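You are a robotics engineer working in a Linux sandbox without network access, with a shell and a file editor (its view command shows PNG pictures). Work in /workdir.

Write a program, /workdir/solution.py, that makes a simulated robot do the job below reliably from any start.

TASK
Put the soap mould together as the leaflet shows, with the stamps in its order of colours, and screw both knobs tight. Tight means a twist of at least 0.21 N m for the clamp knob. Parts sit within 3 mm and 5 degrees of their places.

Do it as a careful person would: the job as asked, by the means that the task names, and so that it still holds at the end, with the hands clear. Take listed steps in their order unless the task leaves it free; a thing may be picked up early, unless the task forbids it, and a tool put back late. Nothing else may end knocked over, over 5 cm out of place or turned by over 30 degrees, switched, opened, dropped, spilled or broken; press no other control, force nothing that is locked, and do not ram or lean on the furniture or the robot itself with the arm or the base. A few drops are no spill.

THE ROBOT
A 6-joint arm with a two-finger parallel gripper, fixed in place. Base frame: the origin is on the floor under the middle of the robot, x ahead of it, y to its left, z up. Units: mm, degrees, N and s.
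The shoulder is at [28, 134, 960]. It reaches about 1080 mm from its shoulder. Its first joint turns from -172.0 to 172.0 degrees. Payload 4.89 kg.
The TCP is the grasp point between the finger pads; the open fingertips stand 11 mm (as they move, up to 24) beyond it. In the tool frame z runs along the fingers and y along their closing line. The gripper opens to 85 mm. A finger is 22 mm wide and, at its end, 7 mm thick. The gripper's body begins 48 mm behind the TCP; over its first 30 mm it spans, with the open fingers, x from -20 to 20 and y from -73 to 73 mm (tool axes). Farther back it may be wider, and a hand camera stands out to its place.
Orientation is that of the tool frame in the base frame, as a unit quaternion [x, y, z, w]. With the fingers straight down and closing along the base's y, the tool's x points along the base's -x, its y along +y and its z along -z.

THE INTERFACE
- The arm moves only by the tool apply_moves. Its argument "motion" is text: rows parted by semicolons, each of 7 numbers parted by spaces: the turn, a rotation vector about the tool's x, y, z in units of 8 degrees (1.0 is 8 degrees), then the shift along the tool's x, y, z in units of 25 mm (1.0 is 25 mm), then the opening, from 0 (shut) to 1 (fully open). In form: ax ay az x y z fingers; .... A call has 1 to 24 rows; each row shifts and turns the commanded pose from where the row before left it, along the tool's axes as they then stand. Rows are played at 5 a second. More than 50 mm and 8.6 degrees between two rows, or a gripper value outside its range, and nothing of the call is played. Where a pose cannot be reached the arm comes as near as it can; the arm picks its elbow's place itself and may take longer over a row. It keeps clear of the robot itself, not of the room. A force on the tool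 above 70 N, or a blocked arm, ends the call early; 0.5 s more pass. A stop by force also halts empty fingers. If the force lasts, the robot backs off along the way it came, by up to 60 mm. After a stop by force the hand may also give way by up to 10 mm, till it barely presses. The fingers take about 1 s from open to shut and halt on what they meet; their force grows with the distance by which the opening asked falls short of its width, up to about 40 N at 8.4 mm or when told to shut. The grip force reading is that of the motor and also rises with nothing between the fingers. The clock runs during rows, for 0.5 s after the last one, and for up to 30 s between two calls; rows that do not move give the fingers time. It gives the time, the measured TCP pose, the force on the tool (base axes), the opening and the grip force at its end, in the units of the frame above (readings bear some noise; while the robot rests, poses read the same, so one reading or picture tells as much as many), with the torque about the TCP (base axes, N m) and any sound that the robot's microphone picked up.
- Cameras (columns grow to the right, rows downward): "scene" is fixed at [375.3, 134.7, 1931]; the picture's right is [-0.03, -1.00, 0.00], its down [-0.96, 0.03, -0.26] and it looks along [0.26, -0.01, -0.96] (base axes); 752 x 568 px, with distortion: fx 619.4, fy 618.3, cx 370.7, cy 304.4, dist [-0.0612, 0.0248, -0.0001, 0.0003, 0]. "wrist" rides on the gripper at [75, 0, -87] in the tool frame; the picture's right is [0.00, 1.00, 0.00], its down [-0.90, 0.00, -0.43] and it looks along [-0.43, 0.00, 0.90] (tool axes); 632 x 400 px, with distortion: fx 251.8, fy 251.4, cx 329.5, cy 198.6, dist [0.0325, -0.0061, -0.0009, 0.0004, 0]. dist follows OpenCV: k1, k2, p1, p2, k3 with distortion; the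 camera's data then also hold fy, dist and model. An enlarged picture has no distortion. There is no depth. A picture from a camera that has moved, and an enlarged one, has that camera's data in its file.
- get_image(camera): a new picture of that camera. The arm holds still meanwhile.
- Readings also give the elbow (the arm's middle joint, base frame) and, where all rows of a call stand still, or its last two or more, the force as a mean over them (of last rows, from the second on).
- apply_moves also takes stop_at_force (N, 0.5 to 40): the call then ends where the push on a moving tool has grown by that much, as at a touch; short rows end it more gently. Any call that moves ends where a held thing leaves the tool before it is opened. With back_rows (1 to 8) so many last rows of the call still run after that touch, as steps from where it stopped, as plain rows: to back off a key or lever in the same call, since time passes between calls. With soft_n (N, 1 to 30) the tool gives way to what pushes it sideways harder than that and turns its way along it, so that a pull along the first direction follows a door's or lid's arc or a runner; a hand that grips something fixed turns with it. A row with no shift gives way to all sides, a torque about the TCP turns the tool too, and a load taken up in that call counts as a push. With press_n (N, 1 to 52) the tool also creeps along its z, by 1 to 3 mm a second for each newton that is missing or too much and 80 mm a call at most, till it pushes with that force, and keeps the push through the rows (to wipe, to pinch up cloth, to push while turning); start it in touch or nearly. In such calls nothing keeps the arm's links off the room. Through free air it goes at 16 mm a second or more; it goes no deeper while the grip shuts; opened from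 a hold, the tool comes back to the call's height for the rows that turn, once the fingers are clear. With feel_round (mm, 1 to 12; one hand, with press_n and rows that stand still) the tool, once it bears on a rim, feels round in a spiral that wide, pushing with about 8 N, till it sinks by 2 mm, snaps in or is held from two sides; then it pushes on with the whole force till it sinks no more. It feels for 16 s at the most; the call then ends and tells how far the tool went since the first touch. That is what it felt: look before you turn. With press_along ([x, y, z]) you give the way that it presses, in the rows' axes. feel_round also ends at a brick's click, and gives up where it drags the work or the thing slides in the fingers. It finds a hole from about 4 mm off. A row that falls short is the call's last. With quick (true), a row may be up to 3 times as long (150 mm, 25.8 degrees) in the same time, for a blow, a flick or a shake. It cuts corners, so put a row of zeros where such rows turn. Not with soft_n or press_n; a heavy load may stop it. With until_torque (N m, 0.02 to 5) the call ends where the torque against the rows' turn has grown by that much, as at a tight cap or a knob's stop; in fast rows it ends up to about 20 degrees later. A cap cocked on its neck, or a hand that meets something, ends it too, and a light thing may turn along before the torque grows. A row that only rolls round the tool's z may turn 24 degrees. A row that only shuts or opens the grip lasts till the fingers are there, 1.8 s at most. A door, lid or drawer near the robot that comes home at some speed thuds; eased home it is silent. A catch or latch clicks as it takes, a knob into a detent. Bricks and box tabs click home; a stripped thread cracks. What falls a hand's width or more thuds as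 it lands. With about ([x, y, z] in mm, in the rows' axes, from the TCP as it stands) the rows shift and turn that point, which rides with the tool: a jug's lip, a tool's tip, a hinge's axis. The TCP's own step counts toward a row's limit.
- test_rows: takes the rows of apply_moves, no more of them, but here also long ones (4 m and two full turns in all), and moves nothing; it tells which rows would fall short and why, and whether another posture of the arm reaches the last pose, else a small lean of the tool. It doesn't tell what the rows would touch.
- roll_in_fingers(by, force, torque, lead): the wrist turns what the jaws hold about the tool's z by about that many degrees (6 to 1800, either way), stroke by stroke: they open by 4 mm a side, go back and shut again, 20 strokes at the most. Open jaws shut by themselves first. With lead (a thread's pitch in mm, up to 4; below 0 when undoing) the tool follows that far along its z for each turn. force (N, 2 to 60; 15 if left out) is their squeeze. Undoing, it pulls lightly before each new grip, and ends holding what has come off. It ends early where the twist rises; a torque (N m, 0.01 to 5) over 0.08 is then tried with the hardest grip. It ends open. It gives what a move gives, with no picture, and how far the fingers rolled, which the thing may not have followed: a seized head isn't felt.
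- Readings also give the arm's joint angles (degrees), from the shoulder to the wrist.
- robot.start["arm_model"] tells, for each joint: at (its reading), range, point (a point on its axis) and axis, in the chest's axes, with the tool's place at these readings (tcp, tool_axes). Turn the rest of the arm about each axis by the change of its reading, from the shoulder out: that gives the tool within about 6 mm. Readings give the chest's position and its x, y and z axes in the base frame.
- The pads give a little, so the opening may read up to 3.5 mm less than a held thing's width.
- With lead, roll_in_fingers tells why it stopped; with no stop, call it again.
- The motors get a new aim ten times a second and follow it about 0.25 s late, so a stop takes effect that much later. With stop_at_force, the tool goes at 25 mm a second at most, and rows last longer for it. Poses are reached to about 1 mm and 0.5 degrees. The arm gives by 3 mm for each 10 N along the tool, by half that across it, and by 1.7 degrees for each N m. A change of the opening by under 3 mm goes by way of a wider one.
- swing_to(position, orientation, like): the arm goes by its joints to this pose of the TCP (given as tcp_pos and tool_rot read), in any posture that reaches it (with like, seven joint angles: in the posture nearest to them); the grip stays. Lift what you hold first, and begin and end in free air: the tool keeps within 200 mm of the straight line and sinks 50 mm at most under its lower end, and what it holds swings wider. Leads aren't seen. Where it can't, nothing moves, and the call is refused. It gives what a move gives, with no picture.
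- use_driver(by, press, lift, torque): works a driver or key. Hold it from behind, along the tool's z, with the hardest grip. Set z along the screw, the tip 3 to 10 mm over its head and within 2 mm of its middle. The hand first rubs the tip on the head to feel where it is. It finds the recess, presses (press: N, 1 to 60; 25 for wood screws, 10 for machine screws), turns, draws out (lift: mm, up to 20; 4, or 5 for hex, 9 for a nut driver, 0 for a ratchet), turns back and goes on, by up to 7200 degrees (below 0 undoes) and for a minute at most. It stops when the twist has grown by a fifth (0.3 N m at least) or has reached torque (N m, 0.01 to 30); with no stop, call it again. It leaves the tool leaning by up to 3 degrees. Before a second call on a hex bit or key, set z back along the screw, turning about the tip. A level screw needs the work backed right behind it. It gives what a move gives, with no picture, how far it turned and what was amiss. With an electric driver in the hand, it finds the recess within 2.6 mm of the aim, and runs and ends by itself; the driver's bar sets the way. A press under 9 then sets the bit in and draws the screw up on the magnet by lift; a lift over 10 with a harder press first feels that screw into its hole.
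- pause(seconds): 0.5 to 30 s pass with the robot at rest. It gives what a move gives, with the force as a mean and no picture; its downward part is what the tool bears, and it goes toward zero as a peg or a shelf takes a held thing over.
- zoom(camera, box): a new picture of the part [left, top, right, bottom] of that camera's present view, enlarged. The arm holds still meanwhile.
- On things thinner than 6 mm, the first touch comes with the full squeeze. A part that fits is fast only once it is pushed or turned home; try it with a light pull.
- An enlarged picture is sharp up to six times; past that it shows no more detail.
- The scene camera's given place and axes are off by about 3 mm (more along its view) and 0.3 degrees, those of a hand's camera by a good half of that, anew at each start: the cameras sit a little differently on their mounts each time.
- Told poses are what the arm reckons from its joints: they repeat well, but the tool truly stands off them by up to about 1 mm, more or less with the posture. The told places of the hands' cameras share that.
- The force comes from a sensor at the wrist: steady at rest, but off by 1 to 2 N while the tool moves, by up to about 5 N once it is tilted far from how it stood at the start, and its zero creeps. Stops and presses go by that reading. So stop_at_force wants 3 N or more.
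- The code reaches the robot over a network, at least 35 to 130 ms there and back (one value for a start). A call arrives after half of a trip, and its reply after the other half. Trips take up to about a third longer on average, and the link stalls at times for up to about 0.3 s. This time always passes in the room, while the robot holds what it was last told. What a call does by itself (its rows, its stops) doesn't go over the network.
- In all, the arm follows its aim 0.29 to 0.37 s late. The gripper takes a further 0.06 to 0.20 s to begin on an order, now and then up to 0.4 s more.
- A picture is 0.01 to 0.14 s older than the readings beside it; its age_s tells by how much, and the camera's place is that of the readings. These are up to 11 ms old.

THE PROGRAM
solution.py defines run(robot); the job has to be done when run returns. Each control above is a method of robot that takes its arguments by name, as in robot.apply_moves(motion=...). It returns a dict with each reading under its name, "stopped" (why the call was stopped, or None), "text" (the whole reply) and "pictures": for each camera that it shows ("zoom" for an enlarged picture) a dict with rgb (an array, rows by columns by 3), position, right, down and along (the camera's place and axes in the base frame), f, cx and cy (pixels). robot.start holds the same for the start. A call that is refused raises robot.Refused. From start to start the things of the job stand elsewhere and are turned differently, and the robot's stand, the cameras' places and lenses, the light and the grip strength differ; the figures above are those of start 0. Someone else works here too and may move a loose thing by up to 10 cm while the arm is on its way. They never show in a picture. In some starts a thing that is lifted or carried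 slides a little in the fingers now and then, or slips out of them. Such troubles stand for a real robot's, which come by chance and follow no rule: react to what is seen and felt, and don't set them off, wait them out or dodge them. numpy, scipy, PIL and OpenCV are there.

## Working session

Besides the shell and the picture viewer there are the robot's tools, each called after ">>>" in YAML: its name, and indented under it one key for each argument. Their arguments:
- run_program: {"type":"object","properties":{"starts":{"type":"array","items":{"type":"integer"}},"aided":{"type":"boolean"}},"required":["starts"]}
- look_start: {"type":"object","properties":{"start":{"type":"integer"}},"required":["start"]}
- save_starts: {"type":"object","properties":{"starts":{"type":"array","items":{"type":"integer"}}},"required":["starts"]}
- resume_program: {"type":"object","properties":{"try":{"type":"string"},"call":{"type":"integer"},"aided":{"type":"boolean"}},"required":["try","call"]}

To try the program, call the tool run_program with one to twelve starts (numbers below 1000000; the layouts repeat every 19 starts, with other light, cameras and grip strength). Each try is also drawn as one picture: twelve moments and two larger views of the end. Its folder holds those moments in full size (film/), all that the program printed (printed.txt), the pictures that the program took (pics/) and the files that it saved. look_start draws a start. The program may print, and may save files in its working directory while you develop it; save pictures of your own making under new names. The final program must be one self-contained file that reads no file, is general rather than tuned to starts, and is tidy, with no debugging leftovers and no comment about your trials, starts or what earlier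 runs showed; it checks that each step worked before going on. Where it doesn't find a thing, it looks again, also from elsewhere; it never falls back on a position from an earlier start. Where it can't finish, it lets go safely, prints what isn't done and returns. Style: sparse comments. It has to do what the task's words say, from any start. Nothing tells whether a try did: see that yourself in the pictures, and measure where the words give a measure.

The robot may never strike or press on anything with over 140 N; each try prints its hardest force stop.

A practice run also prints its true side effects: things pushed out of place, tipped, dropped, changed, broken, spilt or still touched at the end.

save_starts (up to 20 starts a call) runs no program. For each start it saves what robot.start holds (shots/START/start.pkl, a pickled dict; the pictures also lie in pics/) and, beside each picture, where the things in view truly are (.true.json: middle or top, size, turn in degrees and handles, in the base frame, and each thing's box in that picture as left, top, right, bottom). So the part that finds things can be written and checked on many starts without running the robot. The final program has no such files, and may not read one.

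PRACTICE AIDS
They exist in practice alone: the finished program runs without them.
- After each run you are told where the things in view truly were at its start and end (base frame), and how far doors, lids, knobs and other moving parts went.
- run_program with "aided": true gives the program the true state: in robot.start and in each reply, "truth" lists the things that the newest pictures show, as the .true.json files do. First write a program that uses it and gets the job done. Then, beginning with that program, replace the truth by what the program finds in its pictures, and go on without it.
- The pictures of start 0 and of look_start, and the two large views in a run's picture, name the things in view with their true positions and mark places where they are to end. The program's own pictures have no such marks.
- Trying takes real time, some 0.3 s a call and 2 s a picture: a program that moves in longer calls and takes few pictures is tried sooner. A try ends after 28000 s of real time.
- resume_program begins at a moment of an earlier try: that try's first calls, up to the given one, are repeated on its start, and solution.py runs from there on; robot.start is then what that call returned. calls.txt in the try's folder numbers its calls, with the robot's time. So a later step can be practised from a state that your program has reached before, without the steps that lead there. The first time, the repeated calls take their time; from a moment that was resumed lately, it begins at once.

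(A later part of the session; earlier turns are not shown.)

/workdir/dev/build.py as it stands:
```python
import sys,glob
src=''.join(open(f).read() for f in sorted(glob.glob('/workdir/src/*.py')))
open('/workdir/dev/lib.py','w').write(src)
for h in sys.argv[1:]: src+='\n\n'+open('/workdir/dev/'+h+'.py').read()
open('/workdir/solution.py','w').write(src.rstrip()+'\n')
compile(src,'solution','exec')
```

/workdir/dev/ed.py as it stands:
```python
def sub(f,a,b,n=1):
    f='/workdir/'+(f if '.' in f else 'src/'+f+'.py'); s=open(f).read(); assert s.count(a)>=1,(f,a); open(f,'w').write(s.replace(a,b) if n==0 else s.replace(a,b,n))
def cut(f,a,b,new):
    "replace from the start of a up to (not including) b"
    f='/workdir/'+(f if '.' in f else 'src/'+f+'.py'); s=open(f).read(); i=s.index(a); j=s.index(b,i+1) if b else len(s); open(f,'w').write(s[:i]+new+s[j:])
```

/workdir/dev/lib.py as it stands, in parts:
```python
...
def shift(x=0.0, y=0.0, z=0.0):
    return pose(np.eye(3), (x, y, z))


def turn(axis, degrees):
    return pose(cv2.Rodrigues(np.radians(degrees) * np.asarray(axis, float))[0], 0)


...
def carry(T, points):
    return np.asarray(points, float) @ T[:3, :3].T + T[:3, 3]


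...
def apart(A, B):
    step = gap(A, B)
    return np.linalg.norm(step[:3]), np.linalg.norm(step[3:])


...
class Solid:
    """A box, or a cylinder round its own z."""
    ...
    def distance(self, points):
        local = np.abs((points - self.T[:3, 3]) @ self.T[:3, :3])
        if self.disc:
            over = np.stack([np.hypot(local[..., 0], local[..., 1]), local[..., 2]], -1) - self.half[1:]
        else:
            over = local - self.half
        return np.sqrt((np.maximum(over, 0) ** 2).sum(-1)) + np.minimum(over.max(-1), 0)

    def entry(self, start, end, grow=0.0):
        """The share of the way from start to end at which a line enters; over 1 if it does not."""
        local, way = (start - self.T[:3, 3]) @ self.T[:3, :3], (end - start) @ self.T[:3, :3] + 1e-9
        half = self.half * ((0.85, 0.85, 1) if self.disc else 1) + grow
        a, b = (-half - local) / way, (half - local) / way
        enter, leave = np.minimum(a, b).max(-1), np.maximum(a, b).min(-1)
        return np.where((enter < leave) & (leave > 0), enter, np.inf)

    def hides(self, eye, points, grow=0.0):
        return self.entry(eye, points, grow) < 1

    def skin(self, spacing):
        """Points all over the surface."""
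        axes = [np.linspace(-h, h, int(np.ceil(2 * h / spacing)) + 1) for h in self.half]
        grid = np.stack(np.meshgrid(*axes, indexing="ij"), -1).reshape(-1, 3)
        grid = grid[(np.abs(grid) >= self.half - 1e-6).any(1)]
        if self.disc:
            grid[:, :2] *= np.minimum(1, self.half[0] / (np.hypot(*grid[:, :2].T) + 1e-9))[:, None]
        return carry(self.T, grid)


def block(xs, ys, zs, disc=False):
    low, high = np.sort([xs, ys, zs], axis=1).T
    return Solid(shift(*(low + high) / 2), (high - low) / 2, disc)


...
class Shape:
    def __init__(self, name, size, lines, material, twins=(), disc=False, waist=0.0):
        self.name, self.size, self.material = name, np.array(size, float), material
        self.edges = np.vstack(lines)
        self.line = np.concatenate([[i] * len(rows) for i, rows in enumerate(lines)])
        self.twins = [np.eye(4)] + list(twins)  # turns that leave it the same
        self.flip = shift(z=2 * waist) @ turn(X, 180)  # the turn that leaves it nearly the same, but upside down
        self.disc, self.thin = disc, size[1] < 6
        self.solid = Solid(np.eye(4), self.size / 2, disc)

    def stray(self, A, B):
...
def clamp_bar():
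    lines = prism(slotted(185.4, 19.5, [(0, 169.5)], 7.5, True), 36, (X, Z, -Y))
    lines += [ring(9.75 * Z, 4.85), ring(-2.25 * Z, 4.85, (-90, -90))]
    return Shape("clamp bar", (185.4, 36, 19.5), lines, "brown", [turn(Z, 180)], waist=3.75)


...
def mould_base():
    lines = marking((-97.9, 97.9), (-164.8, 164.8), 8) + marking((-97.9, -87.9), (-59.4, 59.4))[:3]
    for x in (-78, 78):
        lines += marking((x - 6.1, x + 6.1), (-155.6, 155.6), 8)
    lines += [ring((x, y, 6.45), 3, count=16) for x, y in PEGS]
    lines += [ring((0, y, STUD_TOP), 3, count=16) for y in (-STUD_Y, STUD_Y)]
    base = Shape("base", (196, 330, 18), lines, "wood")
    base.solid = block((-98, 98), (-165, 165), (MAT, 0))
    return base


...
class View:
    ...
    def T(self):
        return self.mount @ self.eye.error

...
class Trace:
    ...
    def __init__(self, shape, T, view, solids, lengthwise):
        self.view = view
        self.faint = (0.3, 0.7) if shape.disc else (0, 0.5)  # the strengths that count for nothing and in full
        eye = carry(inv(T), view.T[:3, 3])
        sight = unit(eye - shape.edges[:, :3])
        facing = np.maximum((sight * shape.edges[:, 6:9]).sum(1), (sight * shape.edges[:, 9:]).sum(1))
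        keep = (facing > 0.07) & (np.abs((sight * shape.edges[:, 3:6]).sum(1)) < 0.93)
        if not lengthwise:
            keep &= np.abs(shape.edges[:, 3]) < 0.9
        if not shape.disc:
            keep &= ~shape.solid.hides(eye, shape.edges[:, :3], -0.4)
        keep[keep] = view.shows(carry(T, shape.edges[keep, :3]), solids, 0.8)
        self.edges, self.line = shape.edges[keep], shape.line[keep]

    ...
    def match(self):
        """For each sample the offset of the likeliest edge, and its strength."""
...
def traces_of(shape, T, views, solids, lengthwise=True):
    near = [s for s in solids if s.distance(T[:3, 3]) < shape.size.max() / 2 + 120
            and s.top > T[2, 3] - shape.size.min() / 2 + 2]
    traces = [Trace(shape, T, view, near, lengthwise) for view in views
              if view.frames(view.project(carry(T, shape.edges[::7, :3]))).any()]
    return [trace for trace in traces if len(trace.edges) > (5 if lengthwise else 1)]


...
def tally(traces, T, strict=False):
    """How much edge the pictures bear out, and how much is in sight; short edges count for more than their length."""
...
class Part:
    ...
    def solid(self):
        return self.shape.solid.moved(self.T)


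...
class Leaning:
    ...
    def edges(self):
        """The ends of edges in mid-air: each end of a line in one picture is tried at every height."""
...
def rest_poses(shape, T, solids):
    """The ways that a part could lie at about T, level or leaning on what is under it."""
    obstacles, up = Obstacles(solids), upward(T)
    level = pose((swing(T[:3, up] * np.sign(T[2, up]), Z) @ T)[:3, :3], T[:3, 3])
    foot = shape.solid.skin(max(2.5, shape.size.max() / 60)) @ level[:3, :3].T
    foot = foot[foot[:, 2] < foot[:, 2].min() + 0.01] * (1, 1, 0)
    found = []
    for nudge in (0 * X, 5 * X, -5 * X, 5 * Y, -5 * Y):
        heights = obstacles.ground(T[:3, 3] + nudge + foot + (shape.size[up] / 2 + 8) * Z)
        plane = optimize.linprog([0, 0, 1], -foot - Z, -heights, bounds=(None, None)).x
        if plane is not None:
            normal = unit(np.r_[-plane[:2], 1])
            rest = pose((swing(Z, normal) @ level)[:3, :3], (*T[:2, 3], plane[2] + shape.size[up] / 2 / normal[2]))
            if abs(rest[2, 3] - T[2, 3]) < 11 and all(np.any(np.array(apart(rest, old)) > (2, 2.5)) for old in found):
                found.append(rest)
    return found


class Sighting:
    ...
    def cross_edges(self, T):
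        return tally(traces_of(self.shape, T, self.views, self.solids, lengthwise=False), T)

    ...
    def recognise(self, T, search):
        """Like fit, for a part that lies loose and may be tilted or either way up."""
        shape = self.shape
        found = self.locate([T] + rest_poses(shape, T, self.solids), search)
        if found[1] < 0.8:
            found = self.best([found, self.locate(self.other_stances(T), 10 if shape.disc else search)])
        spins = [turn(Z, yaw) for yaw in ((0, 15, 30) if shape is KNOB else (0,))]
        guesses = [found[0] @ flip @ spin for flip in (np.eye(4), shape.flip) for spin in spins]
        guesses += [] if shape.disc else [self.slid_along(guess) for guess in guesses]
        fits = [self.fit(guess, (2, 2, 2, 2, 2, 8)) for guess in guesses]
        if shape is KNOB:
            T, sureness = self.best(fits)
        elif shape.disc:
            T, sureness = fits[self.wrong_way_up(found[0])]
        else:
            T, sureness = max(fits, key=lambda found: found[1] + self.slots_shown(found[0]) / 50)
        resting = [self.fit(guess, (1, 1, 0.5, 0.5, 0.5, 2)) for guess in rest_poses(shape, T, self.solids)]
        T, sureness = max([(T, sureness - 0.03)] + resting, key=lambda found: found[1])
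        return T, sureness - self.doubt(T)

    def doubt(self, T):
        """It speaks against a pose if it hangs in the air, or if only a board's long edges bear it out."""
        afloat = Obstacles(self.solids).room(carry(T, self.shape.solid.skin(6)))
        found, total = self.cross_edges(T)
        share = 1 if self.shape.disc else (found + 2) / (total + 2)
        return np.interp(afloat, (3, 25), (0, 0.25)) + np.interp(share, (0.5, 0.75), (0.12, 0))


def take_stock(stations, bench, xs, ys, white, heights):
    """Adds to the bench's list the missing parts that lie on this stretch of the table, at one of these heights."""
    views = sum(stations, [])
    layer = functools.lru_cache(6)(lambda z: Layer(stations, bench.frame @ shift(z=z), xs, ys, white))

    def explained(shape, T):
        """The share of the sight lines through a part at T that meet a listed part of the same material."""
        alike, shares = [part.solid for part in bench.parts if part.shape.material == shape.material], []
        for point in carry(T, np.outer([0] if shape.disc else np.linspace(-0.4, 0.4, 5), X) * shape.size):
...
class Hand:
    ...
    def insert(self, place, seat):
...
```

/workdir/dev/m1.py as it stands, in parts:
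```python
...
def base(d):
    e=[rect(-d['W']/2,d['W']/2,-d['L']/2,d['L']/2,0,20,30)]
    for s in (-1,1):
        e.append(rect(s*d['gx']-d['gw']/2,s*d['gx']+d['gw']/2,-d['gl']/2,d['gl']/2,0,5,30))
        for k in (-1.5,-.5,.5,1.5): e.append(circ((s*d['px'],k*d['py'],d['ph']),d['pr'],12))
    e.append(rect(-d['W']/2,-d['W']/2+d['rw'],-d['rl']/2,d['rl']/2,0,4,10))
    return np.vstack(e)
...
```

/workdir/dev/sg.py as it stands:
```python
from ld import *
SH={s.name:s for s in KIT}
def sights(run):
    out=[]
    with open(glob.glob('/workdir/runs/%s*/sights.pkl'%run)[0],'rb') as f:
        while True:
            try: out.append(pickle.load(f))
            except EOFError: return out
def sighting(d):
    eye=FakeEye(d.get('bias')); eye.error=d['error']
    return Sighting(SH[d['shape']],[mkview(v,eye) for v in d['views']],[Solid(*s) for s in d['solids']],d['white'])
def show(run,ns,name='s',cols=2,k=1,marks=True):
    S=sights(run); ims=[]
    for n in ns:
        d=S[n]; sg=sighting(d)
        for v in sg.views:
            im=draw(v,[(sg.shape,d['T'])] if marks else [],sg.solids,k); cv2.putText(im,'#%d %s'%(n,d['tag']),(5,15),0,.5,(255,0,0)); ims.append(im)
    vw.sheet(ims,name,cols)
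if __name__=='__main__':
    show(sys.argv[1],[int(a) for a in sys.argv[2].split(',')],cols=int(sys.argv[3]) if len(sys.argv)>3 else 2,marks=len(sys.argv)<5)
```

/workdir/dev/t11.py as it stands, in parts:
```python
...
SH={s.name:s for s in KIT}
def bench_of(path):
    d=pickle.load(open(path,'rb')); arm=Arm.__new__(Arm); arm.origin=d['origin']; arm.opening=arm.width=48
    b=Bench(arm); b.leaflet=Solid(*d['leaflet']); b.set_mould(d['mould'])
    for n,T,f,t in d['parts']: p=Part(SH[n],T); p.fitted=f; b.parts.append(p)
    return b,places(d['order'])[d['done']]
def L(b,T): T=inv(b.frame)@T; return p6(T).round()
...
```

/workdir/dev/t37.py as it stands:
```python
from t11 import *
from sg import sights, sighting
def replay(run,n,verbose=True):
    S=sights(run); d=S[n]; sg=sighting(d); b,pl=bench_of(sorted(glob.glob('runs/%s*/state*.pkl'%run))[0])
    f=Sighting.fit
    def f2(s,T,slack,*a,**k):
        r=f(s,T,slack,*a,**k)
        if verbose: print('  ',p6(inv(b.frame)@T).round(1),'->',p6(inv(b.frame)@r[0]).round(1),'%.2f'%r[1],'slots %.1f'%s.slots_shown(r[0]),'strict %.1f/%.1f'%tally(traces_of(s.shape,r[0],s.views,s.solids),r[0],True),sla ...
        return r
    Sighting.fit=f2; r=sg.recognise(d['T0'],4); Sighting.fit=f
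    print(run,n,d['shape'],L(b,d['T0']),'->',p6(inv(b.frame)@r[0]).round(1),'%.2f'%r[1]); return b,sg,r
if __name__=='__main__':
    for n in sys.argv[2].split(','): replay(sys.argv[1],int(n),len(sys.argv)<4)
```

View /workdir/v/s.png

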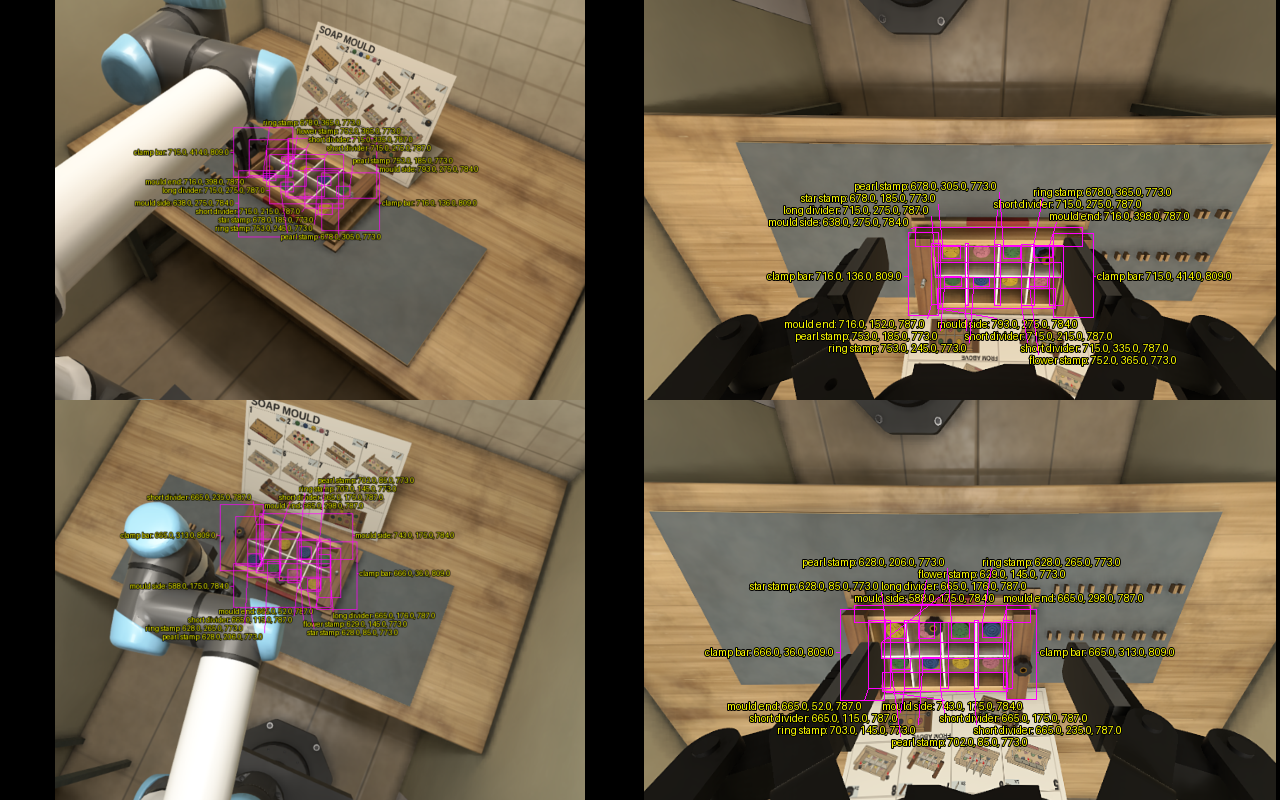

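```bash
cd /workdir && grep -n "\.flip\b\|flip" src/*.py | cut -c1-160; cat > /tmp/e.py <<'EOF'
import sys; sys.path.insert(0,'/workdir/dev')
from ed import *
sub('b_kit','''        self.flip = shift(z=2 * waist) @ turn(X, 180)  # the turn that leaves it nearly the same, but upside down
''','''        self.flips = [np.eye(4), shift(z=2 * waist) @ turn(X, 180)]  # turns that leave it nearly the same
''')
sub('b_kit','''        self.solid = Solid(np.eye(4), self.size / 2, disc)
''','''        self.solid = self.body = Solid(np.eye(4), self.size / 2, disc)  # the body hides its own far edges
''')
sub('b_kit','''    return Shape("clamp bar", (185.4, 36, 19.5), lines, "brown", [turn(Z, 180)], waist=3.75)
''','''    bar = Shape("clamp bar", (185.4, 36, 19.5), lines, "brown", [turn(Z, 180)], waist=3.75)
    bar.body = block((-92.7, 92.7), (-18, 18), (-2.25, 9.75))
    bar.flips += [turn(X, 180), shift(z=3.75) @ turn(X, 180)]
    return bar
''')
sub('b_kit','base.solid = block(','base.solid = base.body = block(')
sub('d_vision','~shape.solid.hides(eye, shape.edges','~shape.body.hides(eye, shape.edges')
sub('f_find','for flip in (np.eye(4), shape.flip) for spin','for flip in shape.flips for spin')
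sub('f_find','''            if abs(rest[2, 3] - T[2, 3]) < 11 and all(np.any(np.array(apart(rest, old)) > (2, 2.5)) for old in found):
''','''            if (abs(rest[2, 3] - T[2, 3]) < max(11, shape.size[0] / 8)
                    and all(np.any(np.array(apart(rest, old)) > (2, 2.5)) for old in found)):
''')
sub('a_geometry','''    def skin(self, spacing):''','''    def edge_on(self, eye, points):
        """Which sight lines meet this box at one of its edges."""
        share = np.minimum(self.entry(eye, 2 * points - eye, 0.8), 9)[:, None]
        local = np.abs((eye + 2 * share * (points - eye) - self.T[:3, 3]) @ self.T[:3, :3])
        return (share[:, 0] < 1) & ((local > self.half - 1).sum(1) > 1)

    def skin(self, spacing):''')
EOF
python /tmp/e.py && python dev/build.py log && ./py dev/t37.py 040_start234 127,135,141,116,131,146 q
cat > dev/t38.py <<'EOF'
from t11 import *
from sg import sights, sighting
def own(sg,T):
    traces=traces_of(sg.shape,T,sg.views,sg.solids); f0,t0=tally(traces,T); found=total=0
    near=[s for s in sg.solids if not s.disc and s.distance(T[:3,3])<sg.shape.size[0]/2+120]
    for tr in traces:
        pts=carry(T,tr.edges[:,:3]); b=np.any([s.edge_on(tr.view.T[:3,3],pts) for s in near],axis=0)
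        off,st=tr.match(); miss=np.abs(off)/np.hypot(1.2,0.5*tr.scale); hits=np.interp(st,tr.faint,(0,1))*(miss<1); w=1/np.sqrt(np.bincount(tr.line)[tr.line])
        found+=(hits*~b)@w; total+=w@~b
    fs,_=tally(traces,T,True); fc,tc=sg.cross_edges(T)
    return (f0+1.5)/(t0+3),(found+1.5)/(total+3),total/max(t0,1e-9),fs/max(t0,1e-9),(fc+2)/(tc+2),sg.doubt(T)
if __name__=='__main__':
  for run in sys.argv[1:]:
    S=sights(run); b,pl=bench_of(sorted(glob.glob('runs/%s*/state*.pkl'%run))[0])
    for n,d in enumerate(S):
        if SH[d['shape']].disc or d['tag'] not in ('inspect','weighed','take_stock'): continue
        r=own(sighting(d),d['T'])
        if r[0]>0.66: print(run[-3:],n,d['tag'][:4],d['shape'][:9].ljust(9),' '.join('%4d'%v for v in L(b,d['T'])),'| all %.2f own %.2f share %.2f strict %.2f cross %.2f doubt %.2f'%r)
EOF
./py dev/t38.py 040_start230 | cut -c1-150 | head -40
```

```text
src/b_kit.py:62:def slotted(length, width, slots, depth, flipped=False):
src/b_kit.py:69:    return [(-a, -b) for a, b in outline] if flipped else outline
src/b_kit.py:78:        self.flip = shift(z=2 * waist) @ turn(X, 180)  # the turn that leaves it nearly the same, but upside down
src/f_find.py:405:        guesses = [found[0] @ flip @ spin for flip in (np.eye(4), shape.flip) for spin in spins]
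040_start234 127 clamp bar [  47.  -43.   42. -180.    0.  174.] -> [ 46.6 -42.6  42.4  -0.2   0.  174.6] 0.92
040_start234 135 clamp bar [ 160. -311.  -18.   -0.   -0.  -90.] -> [ 161.  -310.4  -16.6 -179.9    0.1  -89.5] 0.98
040_start234 141 clamp bar [ -13. -427.   -8.   -0.    0.  178.] -> [ -13.1 -427.4   -8.3    0.1    0.   178.4] 0.93
040_start234 116 clamp bar [ 119. -341.  -12.    0.    3.   -4.] -> [ 119.3 -341.6  -11.4   -0.     3.2   -4. ] 0.98
040_start234 131 clamp bar [ 160. -310.   67.   50.   90.   95.] -> [ 152.8 -303.5   65.7  -92.1   83.7  -45.2] 0.69
040_start234 146 clamp bar [   0. -139.   45.    0.    1.    0.] -> [   0.2 -138.9   42.8   -0.2   -0.1    0.2] 0.95
230 44 insp mould sid -148    0    5  180    0   90 | all 0.96 own 0.96 share 1.00 strict 0.75 cross 0.96 doubt 0.00
230 49 insp mould sid -249   80   -3 -180    0  -91 | all 0.99 own 0.99 share 0.95 strict 0.80 cross 0.99 doubt 0.00
230 54 insp mould end   16  213    2    1    0   -5 | all 0.97 own 0.97 share 0.99 strict 0.76 cross 1.00 doubt 0.00
230 57 weig mould end  -87  -42   56   -4    0  -90 | all 0.77 own 0.69 share 0.57 strict 0.56 cross 0.71 doubt 0.02
230 58 weig mould end   11  111   28   63    1 -127 | all 0.67 own 0.67 share 0.98 strict 0.41 cross 0.71 doubt 0.02
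230 59 weig mould end   86  -17   54 -160   -3  -91 | all 0.74 own 0.58 share 0.54 strict 0.55 cross 0.59 doubt 0.08
230 60 weig mould end  104  -57   16  -92   -1   88 | all 0.72 own 0.73 share 0.93 strict 0.53 cross 0.64 doubt 0.05
230 61 weig mould end  -87  -12   56 -176   -1   90 | all 0.79 own 0.70 share 0.57 strict 0.53 cross 0.66 doubt 0.04
230 62 weig mould end  -87   53   56 -176    1   90 | all 0.81 own 0.74 share 0.58 strict 0.57 cross 0.68 doubt 0.03
230 63 weig mould end  117  294   -3 -152  -15  -98 | all 0.73 own 0.53 share 0.55 strict 0.58 cross 0.68 doubt 0.03
230 64 weig mould end   10  113   14  121    0   54 | all 0.94 own 0.94 share 0.98 strict 0.66 cross 0.95 doubt 0.00
230 65 insp mould end  -92  -14   53 -178    0   90 | all 0.77 own 0.74 share 0.72 strict 0.53 cross 0.69 doubt 0.03
230 67 insp mould end  -84  -11   52 -176    0   90 | all 0.78 own 0.71 share 0.66 strict 0.57 cross 0.66 doubt 0.04
230 69 insp mould end  -87  -11   51   -2    0   90 | all 0.78 own 0.74 share 0.74 strict 0.59 cross 0.61 doubt 0.07
230 71 insp mould end  -90  -10   52   -3   -1   90 | all 0.78 own 0.73 share 0.76 strict 0.58 cross 0.71 doubt 0.02
230 73 insp mould end  -89  -27   51   -3    0   90 | all 0.77 own 0.72 share 0.76 strict 0.55 cross 0.74 doubt 0.01
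230 75 insp mould end  -83  -25   50 -175    0   90 | all 0.78 own 0.73 share 0.71 strict 0.53 cross 0.67 doubt 0.04
230 77 insp mould end  -84  -38   47   -1    0   90 | all 0.77 own 0.71 share 0.72 strict 0.52 cross 0.69 doubt 0.03
230 79 insp mould end  -84  -39   48   -1    2   90 | all 0.79 own 0.74 share 0.72 strict 0.55 cross 0.70 doubt 0.02
230 81 insp mould end  -85  -56   47   -1    0   90 | all 0.78 own 0.73 share 0.70 strict 0.53 cross 0.74 doubt 0.01
230 83 insp mould end  -84  -69   49   -1   -2   90 | all 0.85 own 0.77 share 0.55 strict 0.66 cross 0.68 doubt 0.03
230 85 insp mould end  -84  -72   60   -1    0   90 | all 0.79 own 0.74 share 0.68 strict 0.57 cross 0.64 doubt 0.05
230 87 insp mould end  -85  -79   66   -1    0   90 | all 0.77 own 0.72 share 0.66 strict 0.53 cross 0.64 doubt 0.09
230 88 weig mould end  -94   82    0    3   -1  -90 | all 0.82 own 0.75 share 0.62 strict 0.55 cross 0.74 doubt 0.00
230 89 weig mould end   10 -161   -3  178   -1    0 | all 0.70 own 0.58 share 0.66 strict 0.49 cross 0.76 doubt 0.00
230 90 weig mould end   10  113   15  121    0   54 | all 0.94 own 0.94 share 0.99 strict 0.64 cross 0.95 doubt 0.00
230 91 weig mould end -101   62   63   -5   -1   90 | all 0.76 own 0.68 share 0.57 strict 0.51 cross 0.60 doubt 0.16
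230 92 weig mould end  -95   73   19   -8   -2   90 | all 0.80 own 0.65 share 0.55 strict 0.60 cross 0.67 doubt 0.04
230 93 weig mould end -239 -119   64   19    0   90 | all 0.68 own 0.61 share 0.79 strict 0.48 cross 0.62 doubt 0.31
230 95 weig mould end -276  -42   -8  -18   -1  -90 | all 0.71 own 0.62 share 0.73 strict 0.48 cross 0.67 doubt 0.04
230 96 insp mould end  -94   61   26 -179    2   90 | all 0.82 own 0.78 share 0.78 strict 0.54 cross 0.69 doubt 0.04
```

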